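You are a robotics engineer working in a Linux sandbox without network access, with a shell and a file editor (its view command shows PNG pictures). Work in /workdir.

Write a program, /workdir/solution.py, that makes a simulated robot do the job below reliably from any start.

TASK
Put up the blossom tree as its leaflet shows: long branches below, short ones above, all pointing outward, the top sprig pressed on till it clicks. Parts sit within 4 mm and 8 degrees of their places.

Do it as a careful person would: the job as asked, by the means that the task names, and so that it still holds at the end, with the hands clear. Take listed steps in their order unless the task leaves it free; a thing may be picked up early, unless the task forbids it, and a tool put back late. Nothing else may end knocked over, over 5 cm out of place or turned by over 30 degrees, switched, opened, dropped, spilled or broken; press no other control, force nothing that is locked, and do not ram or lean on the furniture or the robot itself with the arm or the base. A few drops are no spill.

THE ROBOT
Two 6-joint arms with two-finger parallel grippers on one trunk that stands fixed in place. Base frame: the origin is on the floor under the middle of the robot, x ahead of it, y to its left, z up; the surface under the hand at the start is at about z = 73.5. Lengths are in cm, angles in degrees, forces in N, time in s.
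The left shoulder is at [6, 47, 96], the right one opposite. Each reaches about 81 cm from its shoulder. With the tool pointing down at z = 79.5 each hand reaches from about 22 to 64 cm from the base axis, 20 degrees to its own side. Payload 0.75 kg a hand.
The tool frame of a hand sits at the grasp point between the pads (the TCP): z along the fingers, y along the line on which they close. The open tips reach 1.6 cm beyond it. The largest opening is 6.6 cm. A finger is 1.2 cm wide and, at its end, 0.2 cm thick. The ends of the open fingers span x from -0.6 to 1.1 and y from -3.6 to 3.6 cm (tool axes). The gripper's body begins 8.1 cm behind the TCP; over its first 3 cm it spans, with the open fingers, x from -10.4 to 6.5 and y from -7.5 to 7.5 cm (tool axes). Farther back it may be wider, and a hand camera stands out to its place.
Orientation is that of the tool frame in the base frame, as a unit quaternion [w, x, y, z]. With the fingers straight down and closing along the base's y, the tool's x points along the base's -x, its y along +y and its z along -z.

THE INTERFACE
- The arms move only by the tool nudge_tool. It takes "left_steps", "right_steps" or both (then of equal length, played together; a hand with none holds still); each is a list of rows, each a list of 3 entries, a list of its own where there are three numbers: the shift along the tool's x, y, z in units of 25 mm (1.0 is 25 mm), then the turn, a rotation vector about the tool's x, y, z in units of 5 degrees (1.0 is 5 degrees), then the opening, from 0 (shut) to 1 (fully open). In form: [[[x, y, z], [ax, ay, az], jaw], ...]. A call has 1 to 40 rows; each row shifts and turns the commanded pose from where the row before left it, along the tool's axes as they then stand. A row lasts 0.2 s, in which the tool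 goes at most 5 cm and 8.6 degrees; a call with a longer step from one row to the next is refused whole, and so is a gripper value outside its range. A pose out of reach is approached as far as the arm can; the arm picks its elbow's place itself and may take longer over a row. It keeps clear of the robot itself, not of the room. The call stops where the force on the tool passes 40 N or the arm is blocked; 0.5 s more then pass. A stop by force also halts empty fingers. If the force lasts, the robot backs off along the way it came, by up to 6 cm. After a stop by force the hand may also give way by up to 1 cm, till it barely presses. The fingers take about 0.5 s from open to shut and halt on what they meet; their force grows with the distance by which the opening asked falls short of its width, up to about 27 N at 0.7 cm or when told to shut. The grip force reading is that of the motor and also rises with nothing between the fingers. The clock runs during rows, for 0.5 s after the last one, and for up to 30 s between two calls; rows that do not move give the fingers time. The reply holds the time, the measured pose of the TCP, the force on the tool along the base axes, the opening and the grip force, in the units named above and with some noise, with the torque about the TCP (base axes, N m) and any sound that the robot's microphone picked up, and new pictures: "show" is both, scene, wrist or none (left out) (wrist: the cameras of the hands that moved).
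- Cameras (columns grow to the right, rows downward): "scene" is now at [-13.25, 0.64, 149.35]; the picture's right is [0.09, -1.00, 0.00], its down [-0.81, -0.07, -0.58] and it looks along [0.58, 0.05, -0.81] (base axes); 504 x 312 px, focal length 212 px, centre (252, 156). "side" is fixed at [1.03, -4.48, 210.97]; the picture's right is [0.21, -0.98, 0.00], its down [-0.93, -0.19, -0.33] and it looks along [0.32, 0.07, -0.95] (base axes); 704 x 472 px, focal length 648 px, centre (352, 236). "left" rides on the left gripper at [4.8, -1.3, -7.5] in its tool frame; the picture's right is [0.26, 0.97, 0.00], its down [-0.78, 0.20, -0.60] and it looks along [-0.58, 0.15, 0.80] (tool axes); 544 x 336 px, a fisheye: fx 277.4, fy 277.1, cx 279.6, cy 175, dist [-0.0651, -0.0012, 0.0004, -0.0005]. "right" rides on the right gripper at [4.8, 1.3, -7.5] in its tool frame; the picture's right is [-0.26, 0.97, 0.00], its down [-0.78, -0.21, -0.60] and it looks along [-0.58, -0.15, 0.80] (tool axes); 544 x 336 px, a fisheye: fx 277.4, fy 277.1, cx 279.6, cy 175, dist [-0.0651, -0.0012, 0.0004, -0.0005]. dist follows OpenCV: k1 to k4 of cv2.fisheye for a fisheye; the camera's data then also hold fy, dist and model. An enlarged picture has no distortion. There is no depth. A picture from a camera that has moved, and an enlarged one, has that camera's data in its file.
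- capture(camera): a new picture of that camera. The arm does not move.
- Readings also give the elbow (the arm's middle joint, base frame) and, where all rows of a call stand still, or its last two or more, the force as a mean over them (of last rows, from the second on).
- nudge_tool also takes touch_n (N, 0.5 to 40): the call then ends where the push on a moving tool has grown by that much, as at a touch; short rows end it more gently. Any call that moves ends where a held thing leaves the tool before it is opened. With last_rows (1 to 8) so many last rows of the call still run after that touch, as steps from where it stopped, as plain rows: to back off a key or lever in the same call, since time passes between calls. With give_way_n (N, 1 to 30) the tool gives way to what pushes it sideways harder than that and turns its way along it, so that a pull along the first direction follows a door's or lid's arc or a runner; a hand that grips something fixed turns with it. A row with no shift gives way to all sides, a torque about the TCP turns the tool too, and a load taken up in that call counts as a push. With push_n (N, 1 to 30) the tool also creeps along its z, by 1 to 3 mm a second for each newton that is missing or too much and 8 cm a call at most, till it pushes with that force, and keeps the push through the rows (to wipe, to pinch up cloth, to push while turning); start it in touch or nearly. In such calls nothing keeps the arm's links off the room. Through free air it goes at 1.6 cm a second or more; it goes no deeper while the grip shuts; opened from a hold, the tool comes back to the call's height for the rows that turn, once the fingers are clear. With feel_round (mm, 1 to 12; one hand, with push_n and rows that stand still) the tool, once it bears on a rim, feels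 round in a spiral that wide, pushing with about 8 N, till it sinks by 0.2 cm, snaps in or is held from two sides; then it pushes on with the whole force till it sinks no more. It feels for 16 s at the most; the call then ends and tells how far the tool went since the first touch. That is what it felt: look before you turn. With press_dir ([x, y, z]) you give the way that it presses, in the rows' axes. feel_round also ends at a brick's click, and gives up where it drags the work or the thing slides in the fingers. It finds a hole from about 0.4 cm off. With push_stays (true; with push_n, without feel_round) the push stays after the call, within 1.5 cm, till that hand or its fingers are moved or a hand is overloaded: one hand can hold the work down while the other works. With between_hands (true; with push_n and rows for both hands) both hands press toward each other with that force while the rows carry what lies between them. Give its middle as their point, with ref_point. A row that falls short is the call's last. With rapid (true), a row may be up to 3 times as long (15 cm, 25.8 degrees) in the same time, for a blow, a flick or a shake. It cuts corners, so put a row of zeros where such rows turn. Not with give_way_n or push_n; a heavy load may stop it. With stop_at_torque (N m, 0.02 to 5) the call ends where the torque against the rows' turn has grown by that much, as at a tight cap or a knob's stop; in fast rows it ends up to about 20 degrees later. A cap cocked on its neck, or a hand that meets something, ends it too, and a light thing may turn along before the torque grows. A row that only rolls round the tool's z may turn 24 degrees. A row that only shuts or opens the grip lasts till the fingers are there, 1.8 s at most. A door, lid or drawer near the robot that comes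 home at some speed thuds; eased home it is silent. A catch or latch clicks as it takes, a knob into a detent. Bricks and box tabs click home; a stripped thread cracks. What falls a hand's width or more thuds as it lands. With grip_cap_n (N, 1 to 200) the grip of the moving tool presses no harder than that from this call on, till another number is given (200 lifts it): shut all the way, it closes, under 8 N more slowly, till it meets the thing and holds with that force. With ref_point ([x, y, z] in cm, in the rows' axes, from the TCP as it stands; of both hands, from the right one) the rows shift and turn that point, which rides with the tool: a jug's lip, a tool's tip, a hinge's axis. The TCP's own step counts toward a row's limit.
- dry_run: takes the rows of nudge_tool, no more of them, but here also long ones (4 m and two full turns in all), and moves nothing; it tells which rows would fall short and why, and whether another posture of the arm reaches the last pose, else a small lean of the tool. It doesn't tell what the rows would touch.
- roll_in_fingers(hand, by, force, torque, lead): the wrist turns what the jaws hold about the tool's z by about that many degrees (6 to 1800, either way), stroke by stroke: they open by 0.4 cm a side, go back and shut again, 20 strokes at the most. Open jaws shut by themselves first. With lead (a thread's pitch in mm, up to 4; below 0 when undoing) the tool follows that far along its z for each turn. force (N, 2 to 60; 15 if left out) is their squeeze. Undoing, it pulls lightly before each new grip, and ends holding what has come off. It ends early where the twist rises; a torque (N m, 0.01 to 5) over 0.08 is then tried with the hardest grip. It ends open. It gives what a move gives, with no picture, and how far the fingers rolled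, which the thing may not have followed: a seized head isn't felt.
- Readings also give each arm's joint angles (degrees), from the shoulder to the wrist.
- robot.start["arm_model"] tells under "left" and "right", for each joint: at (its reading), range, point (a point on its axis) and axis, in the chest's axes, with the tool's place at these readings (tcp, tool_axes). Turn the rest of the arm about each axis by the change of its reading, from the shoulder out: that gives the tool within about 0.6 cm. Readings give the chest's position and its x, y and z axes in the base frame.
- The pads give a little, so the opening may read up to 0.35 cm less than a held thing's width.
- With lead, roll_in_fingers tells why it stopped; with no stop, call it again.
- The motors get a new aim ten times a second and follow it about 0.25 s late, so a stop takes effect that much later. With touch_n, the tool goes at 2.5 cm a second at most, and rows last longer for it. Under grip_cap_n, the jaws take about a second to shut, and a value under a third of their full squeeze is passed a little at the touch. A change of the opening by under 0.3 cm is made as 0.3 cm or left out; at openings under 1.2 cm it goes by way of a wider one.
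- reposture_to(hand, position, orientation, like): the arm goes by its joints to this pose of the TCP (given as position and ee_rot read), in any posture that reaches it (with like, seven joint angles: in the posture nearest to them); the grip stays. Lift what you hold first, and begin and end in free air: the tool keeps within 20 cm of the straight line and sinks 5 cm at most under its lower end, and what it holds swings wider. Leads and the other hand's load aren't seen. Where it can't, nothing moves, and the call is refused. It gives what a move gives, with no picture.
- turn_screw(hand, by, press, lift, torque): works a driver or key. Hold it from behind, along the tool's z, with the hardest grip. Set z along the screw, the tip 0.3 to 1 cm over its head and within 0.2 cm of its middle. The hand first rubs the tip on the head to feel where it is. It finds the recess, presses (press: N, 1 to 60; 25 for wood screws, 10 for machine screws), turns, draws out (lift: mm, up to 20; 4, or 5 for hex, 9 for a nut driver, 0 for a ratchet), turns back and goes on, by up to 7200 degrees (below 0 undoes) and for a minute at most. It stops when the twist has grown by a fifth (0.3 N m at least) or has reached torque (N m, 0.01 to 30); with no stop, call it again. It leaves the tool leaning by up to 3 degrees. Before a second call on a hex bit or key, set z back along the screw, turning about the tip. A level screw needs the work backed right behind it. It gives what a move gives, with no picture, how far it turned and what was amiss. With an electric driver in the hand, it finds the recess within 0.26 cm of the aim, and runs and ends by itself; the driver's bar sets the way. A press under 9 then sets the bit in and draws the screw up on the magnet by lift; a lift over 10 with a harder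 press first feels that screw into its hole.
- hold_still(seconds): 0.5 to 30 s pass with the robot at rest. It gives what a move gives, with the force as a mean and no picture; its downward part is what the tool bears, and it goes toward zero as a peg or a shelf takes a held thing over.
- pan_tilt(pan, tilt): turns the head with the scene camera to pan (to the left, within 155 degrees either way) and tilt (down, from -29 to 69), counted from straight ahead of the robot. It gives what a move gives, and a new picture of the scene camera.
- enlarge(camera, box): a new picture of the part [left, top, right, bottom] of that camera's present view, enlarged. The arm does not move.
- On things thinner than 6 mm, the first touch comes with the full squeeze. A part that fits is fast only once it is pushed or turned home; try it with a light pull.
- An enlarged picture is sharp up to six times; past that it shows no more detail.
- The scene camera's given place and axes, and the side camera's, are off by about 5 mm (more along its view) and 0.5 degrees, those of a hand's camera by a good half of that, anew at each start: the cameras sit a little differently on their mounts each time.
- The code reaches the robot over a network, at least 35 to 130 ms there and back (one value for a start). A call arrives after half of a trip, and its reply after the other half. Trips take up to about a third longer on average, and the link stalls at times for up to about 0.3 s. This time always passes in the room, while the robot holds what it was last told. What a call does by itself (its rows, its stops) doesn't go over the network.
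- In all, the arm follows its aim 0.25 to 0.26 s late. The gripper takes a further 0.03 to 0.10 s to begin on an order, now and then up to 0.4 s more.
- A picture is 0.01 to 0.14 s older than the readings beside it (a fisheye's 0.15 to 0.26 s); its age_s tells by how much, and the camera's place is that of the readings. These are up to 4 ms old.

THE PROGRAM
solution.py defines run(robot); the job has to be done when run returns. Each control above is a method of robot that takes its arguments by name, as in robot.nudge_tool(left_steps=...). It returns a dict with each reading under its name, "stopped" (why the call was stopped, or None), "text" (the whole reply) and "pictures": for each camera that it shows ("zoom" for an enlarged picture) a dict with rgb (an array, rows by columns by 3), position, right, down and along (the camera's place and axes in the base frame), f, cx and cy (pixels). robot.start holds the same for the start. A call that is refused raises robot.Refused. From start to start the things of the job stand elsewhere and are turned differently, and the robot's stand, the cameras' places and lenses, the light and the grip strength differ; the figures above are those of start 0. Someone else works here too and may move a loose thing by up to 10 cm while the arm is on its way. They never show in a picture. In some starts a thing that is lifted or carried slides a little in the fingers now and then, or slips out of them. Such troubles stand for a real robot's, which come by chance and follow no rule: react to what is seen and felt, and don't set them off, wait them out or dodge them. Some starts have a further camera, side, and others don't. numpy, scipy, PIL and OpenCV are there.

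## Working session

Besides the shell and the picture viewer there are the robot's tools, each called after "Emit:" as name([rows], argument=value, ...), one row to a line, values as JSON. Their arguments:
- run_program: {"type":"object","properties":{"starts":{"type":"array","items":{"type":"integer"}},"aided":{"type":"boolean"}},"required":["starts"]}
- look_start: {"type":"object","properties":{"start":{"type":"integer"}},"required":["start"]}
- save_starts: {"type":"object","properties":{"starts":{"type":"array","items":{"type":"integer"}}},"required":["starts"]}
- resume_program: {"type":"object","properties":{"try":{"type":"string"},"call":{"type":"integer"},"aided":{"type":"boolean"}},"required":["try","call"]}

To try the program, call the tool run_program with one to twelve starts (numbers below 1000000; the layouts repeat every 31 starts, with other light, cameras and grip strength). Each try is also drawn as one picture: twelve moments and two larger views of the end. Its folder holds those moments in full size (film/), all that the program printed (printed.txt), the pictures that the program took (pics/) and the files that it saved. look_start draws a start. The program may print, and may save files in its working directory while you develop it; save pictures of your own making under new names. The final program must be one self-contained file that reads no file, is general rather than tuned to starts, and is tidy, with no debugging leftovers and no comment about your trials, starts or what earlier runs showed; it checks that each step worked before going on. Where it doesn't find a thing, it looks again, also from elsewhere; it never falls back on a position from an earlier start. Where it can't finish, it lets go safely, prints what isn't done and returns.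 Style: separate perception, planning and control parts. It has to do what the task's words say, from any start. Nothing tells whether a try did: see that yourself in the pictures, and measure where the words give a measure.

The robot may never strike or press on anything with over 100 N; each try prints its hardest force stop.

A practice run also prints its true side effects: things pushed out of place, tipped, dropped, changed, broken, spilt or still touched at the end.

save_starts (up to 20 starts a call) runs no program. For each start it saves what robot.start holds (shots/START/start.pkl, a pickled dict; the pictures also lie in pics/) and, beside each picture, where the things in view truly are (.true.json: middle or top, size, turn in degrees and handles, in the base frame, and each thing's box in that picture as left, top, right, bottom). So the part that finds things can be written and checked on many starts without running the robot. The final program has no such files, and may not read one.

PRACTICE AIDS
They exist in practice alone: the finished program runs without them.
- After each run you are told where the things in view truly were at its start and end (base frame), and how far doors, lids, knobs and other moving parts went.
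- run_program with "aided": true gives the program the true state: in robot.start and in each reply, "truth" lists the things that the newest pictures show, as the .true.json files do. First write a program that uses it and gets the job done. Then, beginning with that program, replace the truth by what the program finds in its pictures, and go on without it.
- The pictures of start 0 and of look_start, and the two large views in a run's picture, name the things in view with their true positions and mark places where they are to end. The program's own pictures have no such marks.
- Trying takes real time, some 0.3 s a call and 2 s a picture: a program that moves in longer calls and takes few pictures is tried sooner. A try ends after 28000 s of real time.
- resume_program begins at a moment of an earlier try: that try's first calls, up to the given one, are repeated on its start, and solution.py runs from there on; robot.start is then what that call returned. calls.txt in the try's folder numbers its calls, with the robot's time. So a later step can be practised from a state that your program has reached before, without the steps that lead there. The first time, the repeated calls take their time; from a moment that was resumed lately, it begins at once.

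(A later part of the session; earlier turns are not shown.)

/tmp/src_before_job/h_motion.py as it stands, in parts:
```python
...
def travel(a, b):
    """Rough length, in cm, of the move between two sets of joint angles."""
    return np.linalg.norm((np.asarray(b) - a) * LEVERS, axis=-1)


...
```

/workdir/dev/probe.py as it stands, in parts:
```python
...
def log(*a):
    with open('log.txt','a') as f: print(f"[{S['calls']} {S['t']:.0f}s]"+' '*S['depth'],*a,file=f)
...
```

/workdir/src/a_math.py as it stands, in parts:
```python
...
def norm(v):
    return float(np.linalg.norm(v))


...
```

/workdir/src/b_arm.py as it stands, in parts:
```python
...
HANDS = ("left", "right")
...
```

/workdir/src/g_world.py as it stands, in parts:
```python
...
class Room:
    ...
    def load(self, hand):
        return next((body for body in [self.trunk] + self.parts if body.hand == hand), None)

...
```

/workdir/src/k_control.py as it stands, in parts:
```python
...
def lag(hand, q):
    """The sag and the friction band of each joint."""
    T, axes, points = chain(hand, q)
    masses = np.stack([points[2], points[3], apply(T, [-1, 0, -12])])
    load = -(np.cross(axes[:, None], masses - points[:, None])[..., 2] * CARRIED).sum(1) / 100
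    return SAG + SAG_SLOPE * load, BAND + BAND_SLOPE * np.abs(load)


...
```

View /workdir/runs/020_start32/film.png

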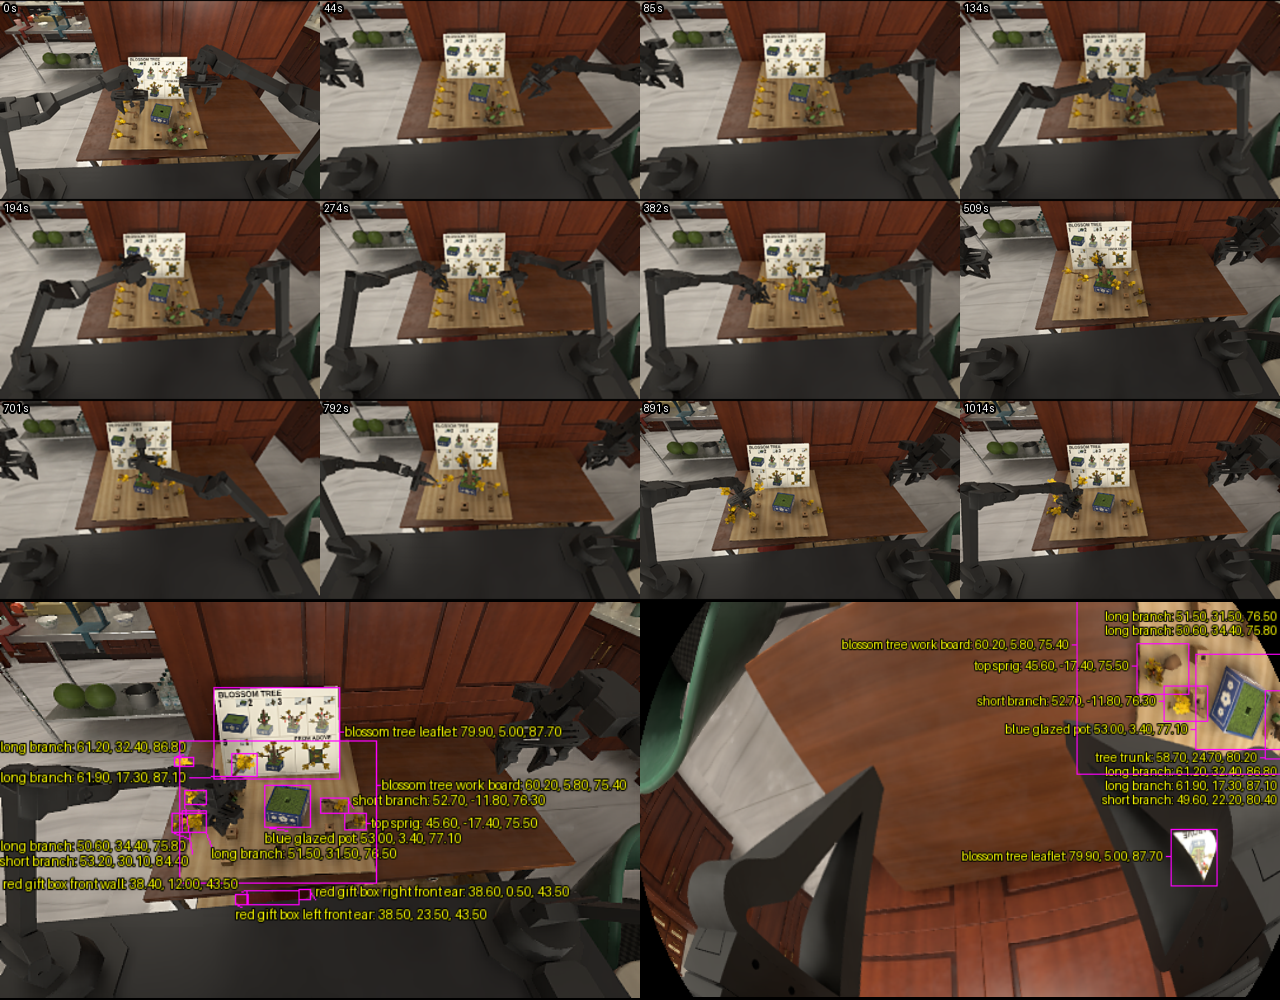

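```bash
cd /workdir; ls runs/020_start32 | head; cut -c1-200 runs/020_start32/calls.txt | grep -v enlarge | awk 'NR>95 && NR<135'
```

```text
calls.txt
film
film.png
pics
printed.txt
solution.py
183 333.8 s nudge_tool
186 343.1 s nudge_tool
187 350.7 s nudge_tool
188 356.0 s nudge_tool
192 357.9 s nudge_tool
196 359.7 s nudge_tool
197 361.7 s nudge_tool
198 363.5 s nudge_tool
199 365.3 s nudge_tool
200 367.5 s nudge_tool
201 369.5 s nudge_tool
205 372.4 s nudge_tool
206 373.8 s nudge_tool
207 375.6 s nudge_tool
211 380.5 s nudge_tool
213 382.3 s nudge_tool
214 384.1 s nudge_tool
215 385.7 s nudge_tool
216 387.1 s nudge_tool
217 389.0 s nudge_tool
220 396.4 s nudge_tool
221 399.5 s nudge_tool
224 401.4 s nudge_tool
225 403.2 s nudge_tool
226 404.8 s nudge_tool
227 406.2 s nudge_tool
228 407.7 s nudge_tool
229 409.5 s nudge_tool
233 415.1 s nudge_tool
234 418.5 s nudge_tool
235 421.6 s nudge_tool
238 423.5 s nudge_tool
239 425.3 s nudge_tool
240 427.1 s nudge_tool
241 428.6 s nudge_tool
242 430.0 s nudge_tool
243 431.8 s nudge_tool
247 437.9 s nudge_tool
248 446.6 s nudge_tool
```

```bash
cd /workdir; ls runs/020_start32/pics | grep -v json | tail -150 | tr '\n' ' '; echo; awk '$2>740 && $2<900' runs/020_start32/calls.txt | grep -v enlarge | cut -c1-120 | tr '\n' ';'; cat dev/mont.py
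```

```text
333_zoom.png 334_zoom.png 335_zoom.png 336_zoom.png 337_zoom.png 338_zoom.png 339_zoom.png 341_zoom.png 343_zoom.png 345_zoom.png 347_zoom.png 351_zoom.png 353_zoom.png 355_zoom.png 357_zoom.png 359_zoom.png 361_zoom.png 364_zoom.png 370_zoom.png 371_zoom.png 375_zoom.png 376_zoom.png 383_zoom.png 384_zoom.png 385_zoom.png 389_zoom.png 390_zoom.png 397_zoom.png 398_zoom.png 399_zoom.png 403_zoom.png 404_zoom.png 411_zoom.png 412_zoom.png 413_zoom.png 417_zoom.png 418_zoom.png 419_zoom.png 421_zoom.png 422_zoom.png 423_zoom.png 430_zoom.png 431_zoom.png 432_zoom.png 436_zoom.png 437_zoom.png 438_zoom.png 440_zoom.png 445_zoom.png 446_zoom.png 451_zoom.png 452_zoom.png 453_zoom.png 455_zoom.png 456_zoom.png 457_zoom.png 464_zoom.png 465_zoom.png 466_zoom.png 468_zoom.png 469_zoom.png 470_zoom.png 472_zoom.png 473_zoom.png 474_zoom.png 476_zoom.png 477_zoom.png 478_zoom.png 481_zoom.png 482_zoom.png 483_zoom.png 488_scene.png 489_zoom.png 490_zoom.png 491_zoom.png 492_zoom.png 493_zoom.png 494_zoom.png 495_zoom.png 496_zoom.png 497_zoom.png 499_zoom.png 504_zoom.png 505_zoom.png 509_zoom.png 510_zoom.png 516_zoom.png 517_zoom.png 518_zoom.png 523_zoom.png 524_zoom.png 525_zoom.png 527_zoom.png 528_zoom.png 529_zoom.png 536_zoom.png 537_zoom.png 538_zoom.png 542_zoom.png 543_zoom.png 544_zoom.png 548_zoom.png 553_zoom.png 554_zoom.png 557_zoom.png 558_zoom.png 559_zoom.png 561_zoom.png 562_zoom.png 563_zoom.png 565_zoom.png 566_zoom.png 567_zoom.png 576_scene.png 577_zoom.png 578_zoom.png 579_zoom.png 580_zoom.png 581_zoom.png 582_zoom.png 583_zoom.png 584_zoom.png 585_zoom.png 587_zoom.png 589_zoom.png 591_zoom.png 593_zoom.png 595_zoom.png 597_zoom.png 599_zoom.png 601_zoom.png 603_zoom.png 605_zoom.png 608_zoom.png 610_zoom.png 612_zoom.png 614_zoom.png 616_zoom.png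 618_zoom.png 620_zoom.png 622_zoom.png 624_zoom.png 626_zoom.png 628_zoom.png 630_zoom.png 633_zoom.png 635_zoom.png 637_zoom.png 639_zoom.png 641_zoom.png 
439 741.9 s nudge_tool;440 747.1 s nudge_tool;441 748.2 s pan_tilt;451 755.2 s nudge_tool;453 757.0 s nudge_tool;454 758.6 s nudge_tool;455 760.0 s nudge_tool;456 761.8 s nudge_tool;459 771.2 s nudge_tool;460 774.4 s nudge_tool;461 777.4 s nudge_tool;464 779.3 s nudge_tool;465 781.0 s nudge_tool;466 782.4 s nudge_tool;467 783.8 s nudge_tool;468 785.6 s nudge_tool;472 792.5 s nudge_tool;473 800.9 s nudge_tool;474 805.0 s nudge_tool;478 807.3 s nudge_tool;482 809.5 s nudge_tool;483 811.3 s nudge_tool;484 813.1 s nudge_tool;485 814.9 s nudge_tool;486 816.8 s nudge_tool;487 818.6 s nudge_tool;491 821.6 s nudge_tool;492 823.3 s nudge_tool;493 825.1 s nudge_tool;497 830.5 s nudge_tool;498 834.5 s nudge_tool;500 836.3 s nudge_tool;501 837.9 s nudge_tool;502 839.3 s nudge_tool;503 841.1 s nudge_tool;506 842.8 s nudge_tool;507 846.7 s nudge_tool;511 852.5 s nudge_tool;515 856.3 s nudge_tool;519 863.5 s nudge_tool;520 872.4 s nudge_tool;521 879.7 s nudge_tool;522 880.7 s reposture_to;523 883.8 s nudge_tool;524 884.8 s reposture_to;525 889.7 s nudge_tool;526 890.9 s pan_tilt;import sys, cv2, numpy as np
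def mont(files,out,cols=2,h=None):
    ims=[cv2.imread(f) if isinstance(f,str) else f for f in files]
    if h: ims=[cv2.resize(i,(int(i.shape[1]*h/i.shape[0]),h),interpolation=cv2.INTER_AREA if h<i.shape[0] else cv2.INTER_CUBIC) for i in ims]
    H=max(i.shape[0] for i in ims); W=max(i.shape[1] for i in ims)
    rows=(len(ims)+cols-1)//cols
    M=np.zeros((rows*H,cols*W,3),np.uint8)
    for k,i in enumerate(ims):
        r,c=divmod(k,cols); M[r*H:r*H+i.shape[0],c*W:c*W+i.shape[1]]=i
    cv2.imwrite(out,M)
if __name__=='__main__':
    mont(sys.argv[4:],sys.argv[1],int(sys.argv[2]),int(sys.argv[3]) or None)
```

```bash
cd /workdir/runs/020_start32/pics; ../../../dev/py ../../../dev/mont.py /tmp/m.png 4 260 523_zoom.png 524_zoom.png 536_zoom.png 537_zoom.png 542_zoom.png 543_zoom.png 548_zoom.png 553_zoom.png 554_zoom.png 557_zoom.png 558_zoom.png 559_zoom.png 561_zoom.png 562_zoom.png 565_zoom.png 566_zoom.png
```

```text
(no output)
```

View /tmp/m.png

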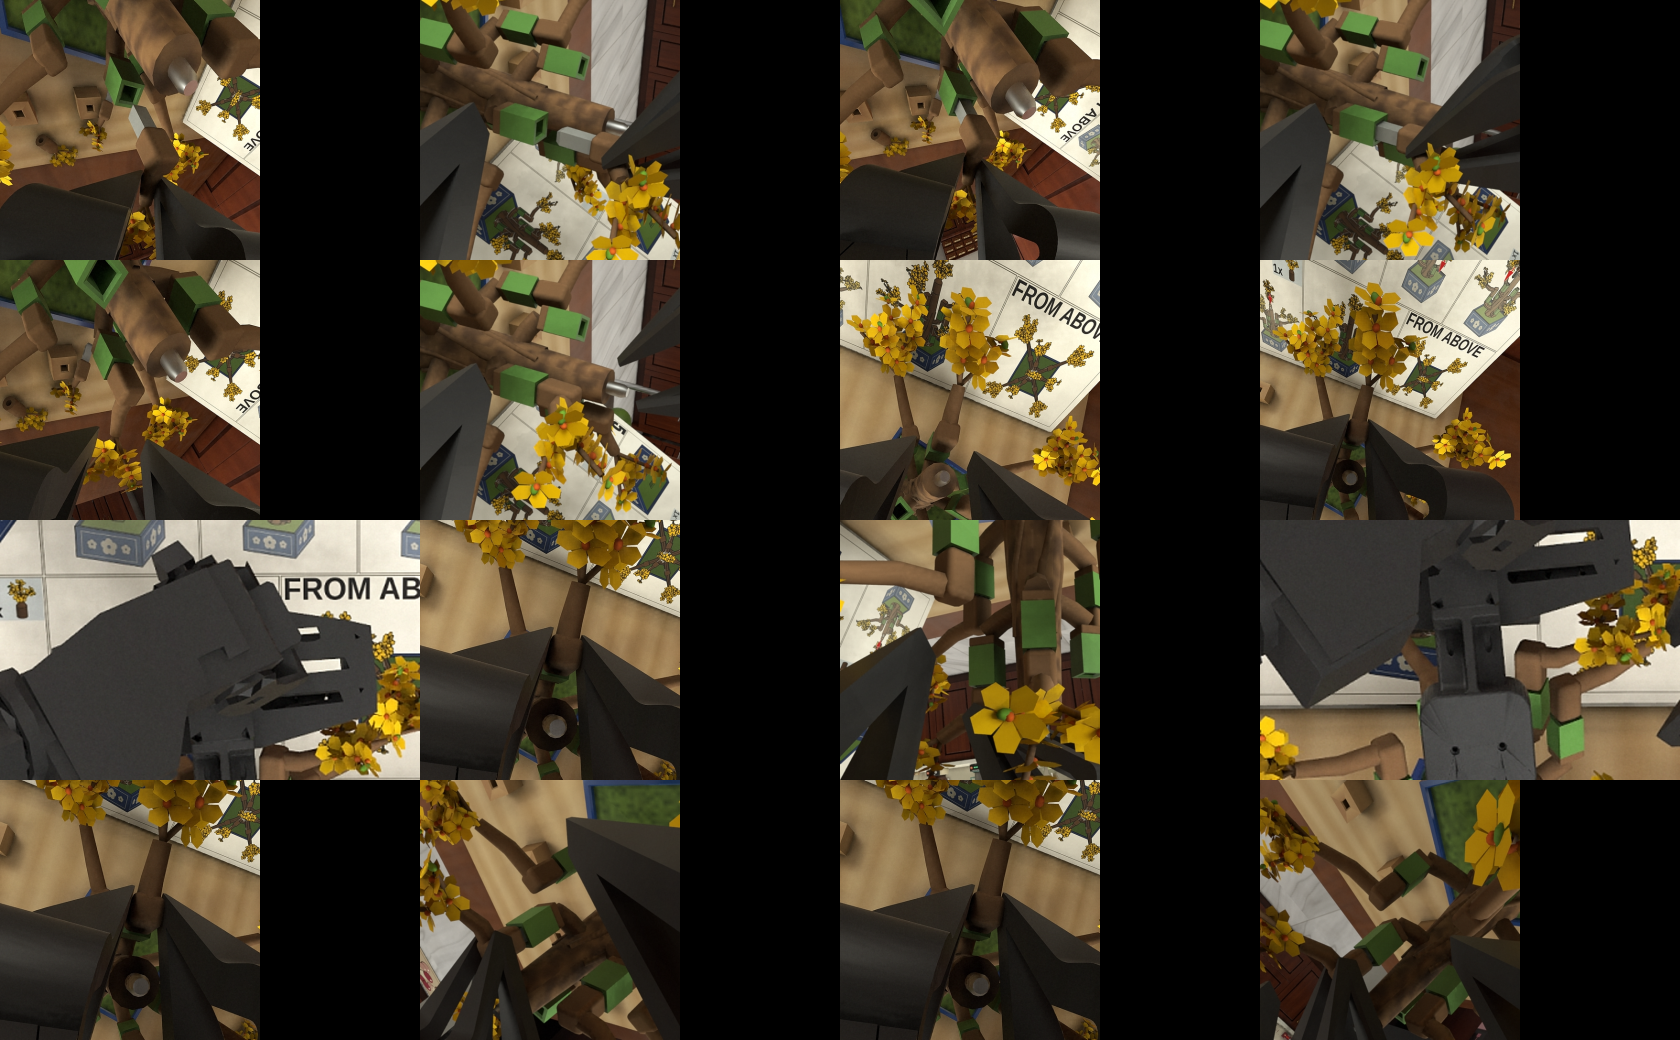

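```bash
cd /workdir; df -h . | tail -1; for r in 018_start0 018_start17 018_start10; do echo == $r; grep -E "SETBACK|pick_up|hand_over|lay_down|fix|offset|slide|cpu" runs/$r/log.txt | awk '/fix/{f=1} /----/{if(f)print last; f=0} /offset/{last=$0} /pick_up|SETBACK/{print}' | cut -c1-150 | head -48; tail -1 runs/$r/printed.txt; done; cat dev/layouts.py | head -20
```

```text
/dev/vda        252G  2.7G   79G   4% /
== 018_start0
[81 188s] pick_up trunk left site0 cost 0.3
[88 206s]  slide pick_up [ 0.41 -0.03  0.39] 0.7d F [0.8, -0.2, -5.4]
[114 238s]   offset [0.02 0.02 0.03] [-0.1  0.1  0.1] F None
[114 238s] pick_up sprig left site0 cost 24.8
[133 272s] pick_up long left site2 cost 1.3
[165 317s]   offset [-0.04  0.05  0.02] [0.4 1.8 0.2] F None
[165 317s] pick_up long left site2 cost 1.6
[200 372s]   offset [-0.03 -0.    0.03] [0.3 1.7 0.3] F None
[200 372s] pick_up long left site1 cost 4.0
[248 459s]   offset [-0.01  0.02  0.02] [ 0.5  1.6 -0.2] F None
[248 459s] pick_up long left site0 cost 5.5
[295 524s]   offset [-0.05 -0.02  0.03] [0.2 2.  0. ] F None
[295 524s] pick_up short right site1 cost 5.0
[339 589s]   offset [-0.03  0.02  0.03] [ 0.   1.7 -0. ] F None
[339 589s] pick_up short right site2 cost 5.0
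[374 642s]   offset [-0.02  0.02  0.02] [-0.2  1.5  0.5] F None
[374 642s] pick_up short right site1 cost 6.1
[421 712s]   offset [-0.01 -0.03  0.02] [-0.2  1.3 -0.4] F None
[421 712s] pick_up sprig left site0 cost 1.7
off 0.05/1.9 0.04/1.7 0.05/1.7 0.05/2.0 0.05/1.7 0.05/1.6 0.05/1.4 0.02/0.1 cpu 113 wall 931
== 018_start17
[81 180s] pick_up trunk left site0 cost 0.8
[88 200s]  slide pick_up [0.64 0.07 0.48] 1.0d F [-1.1, -0.3, -5.3]
[114 229s]   offset [-0.    0.    0.04] [-0.1  0.  -0. ] F None
[114 229s] pick_up sprig left site0 cost 24.7
[134 263s] pick_up long left site0 cost 1.2
[167 311s]   offset [-0.03  0.01  0.02] [ 0.5  1.9 -0. ] F None
[167 311s] pick_up long right site2 cost 1.3
[201 367s]   offset [-0.04 -0.04  0.02] [-0.5  2.  -0.2] F None
[201 367s] pick_up long left site2 cost 1.4
[235 417s]   offset [-0.04 -0.04  0.02] [ 0.1  1.8 -0.2] F None
[235 417s] pick_up long left site3 cost 2.1
[241 435s]  SETBACK the left hand was held up on its way
[241 435s]  slide pick_up [0.27 2.6  1.13] 2.6d F [15.8, -12.0, -20.5]
[244 442s]  SETBACK the left arm stopped: stopped in row 3 (left hand): the force on the tool passed its limit at 40 N (the readings are from after th
[247 446s]  SETBACK the left arm stopped: stopped in row 4 (left hand): the force on the tool passed its limit at 40 N (the readings are from after th
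[250 450s]  SETBACK the left arm stopped: stopped in row 5 (left hand): the force on the tool passed its limit at 40 N (the readings are from after th
[253 455s]  SETBACK the left arm stopped: stopped in row 4 (left hand): the force on the tool passed its limit at 40 N (the readings are from after th
[256 459s]  SETBACK the left arm stopped: stopped in row 4 (left hand): the force on the tool passed its limit at 40 N (the readings are from after th
[259 465s]  SETBACK the left arm stopped: stopped in row 9 (left hand): the held thing left the tool; the commanded pose is now the measured one
[281 505s] pick_up long left site3 cost 1.8
[288 523s]  SETBACK the left hand was held up on its way
[288 523s]  slide pick_up [0.14 2.77 0.96] 2.8d F [14.4, -9.2, -21.9]
[291 530s]  SETBACK the left arm stopped: stopped in row 3 (left hand): the force on the tool passed its limit at 40 N (the readings are from after th
[294 534s]  SETBACK the left arm stopped: stopped in row 4 (left hand): the force on the tool passed its limit at 40 N (the readings are from after th
[297 539s]  SETBACK the left arm stopped: stopped in row 5 (left hand): the force on the tool passed its limit at 40 N (the readings are from after th
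[300 543s]  SETBACK the left arm stopped: stopped in row 4 (left hand): the force on the tool passed its limit at 40 N (the readings are from after th
[302 547s]  SETBACK the left arm stopped: stopped in row 9 (left hand): the held thing left the tool; the commanded pose is now the measured one
[340 626s] pick_up long left site2 cost 1.2
[347 642s]  SETBACK the left hand was held up on its way
[347 642s]  slide pick_up [-0.17  1.51  2.12] 2.1d F [12.1, -5.8, -21.2]
[383 692s]   offset [-0.04  0.03  0.03] [0.1 1.9 0. ] F None
[383 692s] pick_up short right site1 cost 4.1
[427 757s]   offset [-0.02 -0.    0.03] [ 0.2  1.5 -0.1] F None
[427 757s] pick_up short right site1 cost 8.7
[433 770s]  slide pick_up [-0.44  0.03  0.29] 1.0d F [7.7, 2.7, -3.6]
[472 819s]   offset [-0.03  0.01  0.03] [ 0.3  1.7 -0.1] F None
[472 819s] pick_up short right site4R cost 27.2
[474 825s]  SETBACK the short is not where it was
[493 856s] pick_up short right site2 cost 14.2
[549 957s]   SETBACK the left arm can't reach that far
[575 1002s]  SETBACK the short has moved
[621 1064s]   offset [-0.02 -0.01  0.03] [-0.3  1.7  0.1] F None
[621 1064s] pick_up sprig left site0 cost 1.4
off 0.05/1.9 0.04/1.9 0.06/1.8 0.04/2.0 0.05/1.5 0.04/1.7 0.05/1.7 0.01/0.3 cpu 165 wall 1388
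== 018_start10
[73 173s] pick_up trunk left site0 cost 0.3
[80 198s]  slide pick_up [0.62 0.03 0.4 ] 0.9d F [-0.6, 0.2, -5.6]
[106 230s]   offset [0.03 0.02 0.02] [ 0. -0. -0.] F None
[106 230s] pick_up long left site0 cost 0.9
[136 267s]   offset [-0.03 -0.02  0.02] [-0.   1.8  0.1] F None
[136 267s] pick_up long left site2 cost 1.1
[170 314s]   offset [-0.04 -0.02  0.02] [-0.1  1.9 -0. ] F None
[170 314s] pick_up long left site2 cost 7.6
[230 409s]   offset [-0.03  0.01  0.04] [-0.9  1.8  0.2] F None
[230 409s] pick_up long left site7R cost 27.6
[250 461s] pick_up long left site11R cost 27.2
[260 492s]  SETBACK the long has slipped out of the left hand
[273 507s] pick_up long left site11R cost 27.1
[281 526s]  SETBACK the left arm stopped: stopped in row 3 (left hand): the held thing left the tool; the commanded pose is now the measured one
[281 526s]  slide pick_up [0.29 0.06 0.92] 0.5d F [-0.7, 0.4, 0.4]
[283 528s]  SETBACK the left arm stopped: stopped in row 4 (left hand): the held thing left the tool; the commanded pose is now the measured one
[285 532s]  SETBACK the long has slipped out of the left hand
[298 550s] pick_up long left site0 cost 7.6
[348 626s]   offset [-0.03  0.03  0.03] [0.3 1.8 0.1] F None
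[348 626s] pick_up short right site1 cost 4.4
[395 700s]   offset [-0.   -0.01  0.02] [-0.2  1.4  0.1] F None
[395 700s] pick_up short right site1 cost 4.7
[428 765s]   SETBACK the left hand was held up on its way
[460 809s]   offset [0.04 0.12 0.15] [-0.2  1.8  0.2] F None
[460 809s] pick_up short right site0 cost 11.7
[530 919s]   offset [-0.    0.02  0.03] [ 0.4  1.3 -0. ] F None
[530 919s] pick_up sprig right site0 cost 25.3
[537 937s]  slide pick_up [-0.02  0.23  0.46] 0.9d F [-0.3, 0.1, -4.3]
[549 955s] pick_up sprig right site0 cost 24.4
[567 991s] pick_up sprig right site0 cost 24.6
[585 1018s] pick_up sprig right site0 cost 24.6
[607 1058s] pick_up sprig right site0 cost 24.5
[625 1087s] pick_up sprig right site0 cost 24.3
[643 1116s] pick_up sprig right site0 cost 24.5
[661 1151s] pick_up sprig right site0 cost 24.3
[681 1186s] pick_up sprig right site0 cost 24.3
[699 1219s] pick_up sprig right site0 cost 24.4
[718 1248s] pick_up sprig right site0 cost 24.2
[737 1290s] pick_up sprig left site0 cost 24.5
[737 1290s]   SETBACK the right arm finds no way back
[737 1290s]   SETBACK the right arm finds no way back
[737 1290s]   SETBACK the right arm finds no way back
[750 1316s] pick_up sprig left site0 cost 25.3
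[768 1343s] pick_up sprig left site0 cost 2.0
off 0.04/1.9 0.05/1.8 0.07/2.0 0.04/1.8 0.22/1.8 0.05/1.4 0.05/1.4 0.01/0.3 cpu 195 wall 1671
import json,glob,numpy as np
def layout(s):
    out={}
    for f in glob.glob(f'/workdir/shots/{s}/pics/*.true.json'):
        d=json.load(open(f)); d=d['things'] if isinstance(d,dict) else d
        for t in d: out[(t['name'],tuple(t.get('centre',t.get('middle',[0]))))]=t
    return list(out.values())
if __name__=='__main__':
    for s in range(20):
        L=layout(s); print(s,[(t['name'][:6],t['centre'][:2],t.get('yaw')) for t in L if any(k in t['name'] for k in('pot','board','leaflet'))])
```

```bash
cd /workdir; cat dev/ed.py; cat dev/p1.py; dev/py dev/layouts.py | sed 's/blue g/pot/; s/blosso/b/g' | cut -c1-150; sed -n '/^\[42[0-9] /p' runs/018_start10/log.txt | cut -c1-170
```

```text
import re
def sub(f,a,b,n=1):
    s=open(f).read(); assert s.count(a)>=1,(f,a); assert n==0 or s.count(a)==n,(f,a,s.count(a)); open(f,'w').write(s.replace(a,b))
def between(f,a,b,new):
    s=open(f).read(); i=s.index(a); j=s.index(b,i) if b else len(s); open(f,'w').write(s[:i]+new+s[j:])
# kinematic walk-through of the plan on the recorded starts
from vis import *
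from l_plan import *
import os,pickle
def surveyed(s):
    f=f'/workdir/dev/room{s}.pkl'
    L,q=pickle.load(open(f,'rb')); R=Room(); R.joints=q; R.openings={h:6.6 for h in HANDS}
    for k,(n,T) in enumerate(L):
        b=[R.board,R.pot,R.trunk][k] if k<3 else Body({m.name:m for m in (LONG,SHORT,SPRIG)}[n]); b.sure=True
        if k>2: R.parts.append(b)
        R.belief.put(b,T,spread(.1,1))
    return R
def walk(R):
    P=Planner(R)
    for _ in range(16):
        m=R.due()
        if not m: break
        if m in R.missing() and not any(b.model is m for b in R.parts): print('  none',m.name); k=min(set(range(8))-set(R.mounted)); R.mounted[k]=PLACES[k][1]; continue
        t=time.time(); pick,aside=P.next_pick(); b=pick.body
        if not b: print('  no pick',m.name); R.parts.remove([b for b in R.parts if b.model is m][0]); continue
        txt=f'  {b.model.name} {R.middle(b).round()[:2]} tilt {tilt_of(R.place(b)):.0f} pick {pick.hand[0]}{pick.grasp.site}{"R"*pick.grasp.rough} {pick.cost:.1f} {"aside"*aside} ({time.time()-t:.0f}s)'
        b.hand,b.grasp=pick.hand,pick.grasp; R.belief.value[b]=inv(b.grasp.tool); cost=np.inf
        for _ in range(0 if aside or b.grasp.rough else 4):
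            seats=P.seats(m); cost,seat,q=P.best_put(b,seats); mt=None
            if cost>HAND_OVER:
                takes=P.takes(b,P.outlook(m,seats,[b]))
                for k in np.argsort(takes)[:6]:
                    g=grasps_for(m).each[k]
                    if takes[k]+.5<min(cost,24):
                        mt=P.meeting(b,g)
                        if mt: break
                        txt+=' (no meeting)'
            if not mt: break
            b.hand,b.grasp=OTHER[b.hand],g; R.belief.value[b]=inv(g.tool); txt+=f' > {b.hand[0]}{g.site}'
        if np.isfinite(cost): T=R.place(R.host(m))@seat; txt+=f' put {cost:.1f}'
        else:
            try: q=P.resting_place(b)
            except Setback as e: print(txt,e); return
            T=shift(z=-LIFT)@forward(b.hand,q)@R.belief.value[b]; txt+=f' lay {apply(T,b.model.shape.middle).round()} tilt {tilt_of(T):.0f}'
        b.hand=None; R.belief.value[b]=T; R.clicked=True; R.book(); print(txt,f'{time.time()-t:.0f}s',flush=True)
if __name__=='__main__':
  for s in map(int,sys.argv[2:]):
    R=surveyed(s); R.belief.value[R.pot]=shift(x=-float(sys.argv[1]))@R.place(R.pot)
    print('start',s,R.middle(R.pot)[:2],[round(norm(R.place(R.pot)[:2,3]-SHOULDER[h][:2])) for h in HANDS]); walk(R)
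0 [('pot', [54.2, 0.1], 177.0), ('b', [62.1, 3.5], -89.0)]
1 [('pot', [54.0, -4.1], -107.0), ('b', [61.1, -1.7], -92.0)]
2 [('pot', [53.9, 2.0], -90.0), ('b', [59.9, 2.0], -90.0)]
3 [('pot', [47.0, 2.4], -12.0), ('b', [57.1, 3.1], -92.0)]
4 [('pot', [56.6, -32.9], -120.0)]
5 [('pot', [54.2, -8.7], -89.0), ('b', [60.2, -8.6], -89.0)]
6 [('pot', [48.7, -1.5], -92.0), ('b', [54.7, -1.7], -92.0), ('b', [74.6, -2.3], -92.0)]
7 [('pot', [49.3, 2.2], -176.0), ('b', [56.3, -3.8], -93.0)]
8 [('pot', [48.8, 1.6], 136.0), ('b', [57.7, 1.9], -88.0)]
9 [('pot', [51.6, 4.8], 95.0), ('b', [55.3, -0.4], -87.0), ('b', [75.2, 0.6], -87.0)]
10 [('pot', [54.8, 5.0], -98.0), ('b', [55.7, -0.7], -90.0)]
11 [('pot', [54.2, -9.9], -90.0), ('b', [60.2, -9.9], -90.0)]
12 [('pot', [48.5, 0.8], 91.0), ('b', [56.2, -5.7], -90.0), ('b', [76.1, -5.5], -90.0)]
13 [('pot', [60.2, -7.2], -3.0), ('b', [59.9, -1.5], -88.0)]
14 [('pot', [50.6, 6.5], 75.0), ('b', [56.0, 3.2], -92.0)]
15 [('pot', [53.8, -0.9], -90.0), ('b', [59.8, -1.0], -90.0)]
16 [('pot', [61.3, -14.6], -23.0), ('b', [60.9, -4.1], -92.0)]
17 [('pot', [53.7, -4.5], -105.0), ('b', [59.9, -1.7], -88.0)]
18 [('pot', [49.7, -7.2], 30.0), ('b', [55.0, -4.9], -89.0)]
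19 [('pot', [63.9, -15.2], 75.0), ('b', [62.4, -7.7], -88.0)]
[423 760s]  obs l:sh 5/14 r:sh 14/15 s:sh 0/3 l:tr 14/66 r:tr 60/69 s:tr 58/73 -> short 0.24cm 0.4d  trunk 0.06cm 0.0d 
[423 760s]  offset [-0.12  0.04  2.63] [-0.4 -0.1  0.7] F [7.1, -3.6, 0.9]
[423 760s]  enter short 
[427 762s]   obs l:sh 9/14 r:sh 15/15 s:sh 1/2 l:tr 60/67 r:tr 60/70 s:tr 61/79 -> short 0.14cm 0.3d  trunk 0.11cm 0.1d 
[427 762s]   offset [-0.3   0.02  3.  ] [ 0.3  1.2 -0.2] F [-12.0, 5.9, -2.5]
[428 765s]   SETBACK the left hand was held up on its way
[428 765s]   slide enter [ 0.35 -0.75  0.6 ] 1.1d F [1.6, -0.2, -1.9]
[428 765s] stand_clear
[428 765s]  retreat right
[428 765s]  retreat left
[429 767s]  park right
```

```bash
cd /workdir; cat > /tmp/a.py <<'EOF'
from probe import *
def cmds(run):
    out=[]
    with open(f'/workdir/runs/{run}/cmds.pkl','rb') as f:
        while True:
            try: out.append(pickle.load(f))
            except EOFError: return out
D=np.degrees
for c in cmds('018_start10'):
    if 418<=c['call']<=428 and c['hand']=='left':
        s,b=lag('left',c['read']); print(c['call'],c['by'],'aim move',D(c['aims'][-1]-c['aim0']),'read move',D(c['read']-c['read0']),'lagres',D((c['aims'][-1]-c['read']-s)/1),'extra',D(c['extra']))
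print(D(c['read']),D(b))
import glob,re
for r in ('018_start0','018_start17','018_start10'):
    print(r,' '.join(re.findall(r'settle (\S+) \S+ -> (\S+) \S+ in (\d)',l)[0][0]+'>'+re.findall(r'settle (\S+) \S+ -> (\S+) \S+ in (\d)',l)[0][1]+'/'+l.strip()[-1] for l in open(f'/workdir/runs/{r}/log.txt') if 'settle' in l)[:700])
EOF
dev/py /tmp/a.py
```

```text
419 follow aim move [ -10.22    8.65  -19.26  166.84  146.09 -160.34] read move [ -10.3    10.09  -21.83  166.71  147.   -158.9 ] lagres [ 0.24 -0.81  2.37 -0.05 -0.89 -1.06] extra [-0.01  0.17 -0.36 -0.05 -0.22  0.24]
424 follow aim move [-0.55  0.45 -1.23  0.42  0.19 -0.79] read move [-0.04 -0.25 -0.13  0.11  0.08 -1.1 ] lagres [-0.28 -0.11  0.76  0.26 -0.42 -0.55] extra [-0.01 -1.2   1.2  -0.05 -0.96 -0.91]
428 follow aim move [ 0.5  -0.25  2.01  0.16 -0.35  0.33] read move [-0.01  0.54  2.44  0.38 -0.77 -0.3 ] lagres [ 0.23 -0.91  0.33  0.04 -0.01  0.08] extra [-0.01 -1.2   1.17  0.12 -0.49 -0.4 ]
[  3.83 -29.72 111.23  -1.08  84.03   3.5 ] [0.23 0.74 0.41 0.14 0.08 0.15]
018_start0 0.25>0.05/1 0.41>0.14/4 0.33>0.09/1 0.15>0.15/0 0.12>0.09/4 0.22>0.03/2 0.34>0.13/4 0.46>0.04/1 0.23>0.07/1 0.42>0.04/3 0.32>0.12/1 0.23>0.05/1 0.15>0.06/4 0.13>0.13/0 0.15>0.15/0 0.47>0.30/4 0.24>0.16/1 0.38>0.05/4 0.23>0.08/1 0.39>0.09/1 0.05>0.05/0 0.18>0.18/0 0.26>0.13/4
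018_start17 0.24>0.17/1 0.21>0.18/4 0.27>0.19/2 0.43>0.16/1 0.44>0.26/4 0.28>0.12/1 0.09>0.24/4 0.25>0.08/1 0.22>0.39/4 0.09>0.09/0 0.23>0.10/1 0.36>0.18/1 0.46>0.01/3 0.27>0.13/1 0.28>0.05/1 0.08>0.04/2 0.19>0.19/0 0.22>0.11/1 0.14>0.04/4 0.54>0.09/2 0.04>0.04/0 0.27>0.18/1 0.29>0.12/1 0.17>0.17/0 0.49>0.16/3 0.07>0.07/0 0.24>0.07/1 0.09>0.06/2Traceback (most recent call last):
  File "/tmp/a.py", line 15, in <module>
    print(r,' '.join(re.findall(r'settle (\S+) \S+ -> (\S+) \S+ in (\d)',l)[0][0]+'>'+re.findall(r'settle (\S+) \S+ -> (\S+) \S+ in (\d)',l)[0][1]+'/'+l.strip()[-1] for l in open(f'/workdir/runs/{r}/log.txt') if 'settle' in l)[:700])
            ~~~~~~~~^^^^^^^^^^^^^^^^^^^^^^^^^^^^^^^^^^^^^^^^^^^^^^^^^^^^^^^^^^^^^^^^^^^^^^^^^^^^^^^^^^^^^^^^^^^^^^^^^^^^^^^^^^^^^^^^^^^^^^^^^^^^^^^^^^^^^^^^^^^^^^^^^^^^^^^^^^^^^^^^^^^^^^^^^^^^^^^^^^^^^^^^^^^^^^^^^^^^^^^^^^^^^^
  File "/tmp/a.py", line 15, in <genexpr>
    print(r,' '.join(re.findall(r'settle (\S+) \S+ -> (\S+) \S+ in (\d)',l)[0][0]+'>'+re.findall(r'settle (\S+) \S+ -> (\S+) \S+ in (\d)',l)[0][1]+'/'+l.strip()[-1] for l in open(f'/workdir/runs/{r}/log.txt') if 'settle' in l)[:700])
                     ~~~~~~~~~~~~~~~~~~~~~~~~~~~~~~~~~~~~~~~~~~~~~~~~~~~~~~^^^
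IndexError: list index out of range
```

```bash
cd /workdir; cat > dev/lagstat.py <<'EOF'
from probe import *
def cmds(run):
    out=[]
    with open(f'/workdir/runs/{run}/cmds.pkl','rb') as f:
        while True:
            try: out.append(pickle.load(f))
            except EOFError: return out
D=np.degrees
if __name__=='__main__':
  rows=[]
  for run in sys.argv[1:]:
    for hand in HANDS:
        seq=[]
        for c in cmds(run):
            if c['hand']!=hand: continue
            A=np.r_[[c['aim0']],c['aims']]; s,b=lag(hand,c['read']); mv=c['read']-c['read0']
            last=A[-1]-A[max(len(A)-4,0)]; sense=np.sign(last); ok=(mv*sense>np.radians(.15))&(np.abs(last)>np.radians(.1))
            r=np.where(ok,D(c['aims'][-1]-c['read']-s-sense*b),np.nan); seq.append((travel(c['read0'],c['read'])>15,r,norm(c['force']),sense,c))
        for k,(long,r,F,sense,c) in enumerate(seq):
            if long and k+3<len(seq) and not seq[k+1][0]:
                nxt=[x[1] for x in seq[k+1:k+4] if not x[0]]; prev=[x[1] for x in seq[max(k-4,0):k] if not x[0]] or [np.full(6,np.nan)]
                rows.append((r,np.nanmean(nxt,0),np.nanmean(prev,0),sense))
  R=np.array(rows); print(len(R))
  for j in range(6):
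    r,n,p,s=R[:,:,j].T; ok=np.isfinite(r)&np.isfinite(n)
    print(j,ok.sum(),'long res sd %.2f, along sense %.2f | next sd %.2f mean %.2f | next-long sd %.2f | slope %.2f'%(np.nanstd(r),np.nanmean(r*s),np.nanstd(n),np.nanmean(n),np.std((n-r)[ok]),np.polyfit(r[ok],n[ok],1)[0]),'pct|long|',np.nanpercentile(np.abs(r),[50,90,99]),'pct|next|',np.nanpercentile(np.abs(n),[50,90,99]))
EOF
dev/py -W ignore dev/lagstat.py 018_start0 018_start17 018_start10
```

```text
152
0 114 long res sd 2.16, along sense 0.10 | next sd 0.14 mean 0.01 | next-long sd 0.31 | slope 0.11 pct|long| [ 0.15  0.57 10.06] pct|next| [0.09 0.23 0.36]
1 127 long res sd 1.12, along sense -0.05 | next sd 0.26 mean -0.04 | next-long sd 0.47 | slope 0.21 pct|long| [0.21 1.18 1.64] pct|next| [0.11 0.36 1.11]
2 141 long res sd 1.58, along sense -0.03 | next sd 0.43 mean 0.10 | next-long sd 0.51 | slope 0.40 pct|long| [0.36 1.06 3.73] pct|next| [0.19 0.61 1.2 ]
3 135 long res sd 18.15, along sense 1.81 | next sd 0.33 mean 0.07 | next-long sd 0.36 | slope 0.43 pct|long| [ 0.19  0.59 33.93] pct|next| [0.16 0.56 1.06]
4 137 long res sd 7.03, along sense 0.67 | next sd 0.26 mean -0.02 | next-long sd 0.31 | slope 0.33 pct|long| [ 0.18  0.48 11.05] pct|next| [0.15 0.37 0.6 ]
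5 136 long res sd 2.64, along sense 0.34 | next sd 0.43 mean -0.07 | next-long sd 0.46 | slope 0.45 pct|long| [ 0.31  0.71 12.46] pct|next| [0.26 0.74 1.19]
```

```bash
cd /workdir; awk -F'[][ ]' '$2>=230 && $2<=300' runs/018_start10/log.txt | grep -vE "park|retreat|anchor|seats" | cut -c1-160; cd runs/018_start10/ov; ls | awk -F_ '$1>=230 && $1<=300' | tr '\n' ' '
```

```text
[230 409s]   obs l:lo 16/20 r:lo 12/13 s:lo 7/18 l:tr 45/54 r:tr 61/64 s:tr 87/98 -> long 0.45cm 3.2d  trunk 0.03cm 2.5d 
[230 409s]   offset [-0.03  0.01  0.04] [-0.9  1.8  0.2] F None
[230 409s] ---- step long cpu 67
[230 409s] pick_up long left site7R cost 27.6
[232 414s]  obs l:lo 13/14 -> long 0.11cm 1.1d 
[233 416s]  settle 0.19 0.6d -> 0.19 0.6d in 0
[234 418s]  slide fetch [-0.07  0.06  0.09] 0.5d F [0.5, 0.9, 2.1]
[235 421s]  shut left 5.36 5.4
[236 422s]  measure long
[238 422s]   obs l:lo 14/15 s:lo 14/16 -> long 0.36cm 0.7d 
[238 422s] ---- step long cpu 68
[238 422s] lay_down long
[243 447s]  obs l:lo 14/15 s:lo 0/0 -> long 0.04cm 0.3d 
[246 453s] ---- step long cpu 71
[246 453s] inspect long
[250 461s]  parts lo[28 10]/56 sure 5 of 5
[250 461s] pick_up long left site11R cost 27.2
[252 471s]  obs l:lo 14/14 -> long 0.07cm 0.1d 
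[254 474s]  settle 0.28 0.4d -> 0.19 0.5d in 1
[255 476s]  slide fetch [-0.05  0.09  0.09] 0.3d F [0.6, 0.2, 0.7]
[256 483s]  shut left 5.24 7.4
[257 485s]  measure long
[259 485s]   obs l:lo 0/2 s:lo 6/8 -> long 0.97cm 12.4d 
[259 485s] ---- step long cpu 75
[259 485s] lay_down long
[260 492s]  SETBACK the long has slipped out of the left hand
[260 492s] stand_clear
[262 496s] survey
[269 497s]  obs s:po 76/101 -> pot 0.10cm 0.1d 
[269 497s]  obs s:tr 102/134 -> trunk 0.02cm 0.2d 
[269 497s]  parts lo[28 10]/54? sure 4 of 5
[269 497s] ---- step long cpu 79
[269 497s] inspect long
[273 507s]  parts lo[28 10]/55 sure 5 of 5
[273 507s] pick_up long left site11R cost 27.1
[275 513s]  obs l:lo 21/21 -> long 0.08cm 0.2d 
[278 519s]  settle 0.34 0.2d -> 0.09 0.3d in 2
[279 521s]  slide fetch [-0.07 -0.03  0.02] 0.1d F [1.4, -2.0, 2.9]
[280 524s]  shut left 5.36 5.3
[281 526s]  !! nudge_tool stopped in row 3 (left hand): the held thing left the tool; the commanded pose is now the measured one 
[281 526s]  SETBACK the left arm stopped: stopped in row 3 (left hand): the held thing left the tool; the commanded pose is now the measured one
[281 526s]  slide pick_up [0.29 0.06 0.92] 0.5d F [-0.7, 0.4, 0.4]
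[281 526s] stand_clear
[283 528s]  !! nudge_tool stopped in row 4 (left hand): the held thing left the tool; the commanded pose is now the measured one 
[283 528s]  SETBACK the left arm stopped: stopped in row 4 (left hand): the held thing left the tool; the commanded pose is now the measured one
[283 528s] stand_clear
[285 532s]  SETBACK the long has slipped out of the left hand
[285 532s] stand_clear
[287 538s] survey
[294 539s]  obs s:po 77/101 -> pot 0.02cm 0.1d 
[294 539s]  obs s:tr 107/133 -> trunk 0.03cm 0.1d 
[294 539s]  parts lo[27 11]/37? sure 4 of 5
[294 539s] ---- step long cpu 86
[294 539s] inspect long
[298 550s]  parts lo[27 11]/36 sure 5 of 5
[298 550s] pick_up long left site0 cost 7.6
0230_long_trunk.jpg 0232_long.jpg 0238_long.jpg 0243_long.jpg 0250_parts.jpg 0252_long.jpg 0259_long.jpg 0269_parts.jpg 0269_pot.jpg 0269_trunk.jpg 0273_parts.jpg 0275_long.jpg 0294_parts.jpg 0294_pot.jpg 0294_trunk.jpg 0298_parts.jpg 
```

```bash
cd /workdir/runs/018_start10/ov; ../../../dev/py ../../../dev/mont.py /tmp/m.png 2 330 0232_long.jpg 0238_long.jpg 0243_long.jpg 0250_parts.jpg 0252_long.jpg 0259_long.jpg
```

```text
(no output)
```

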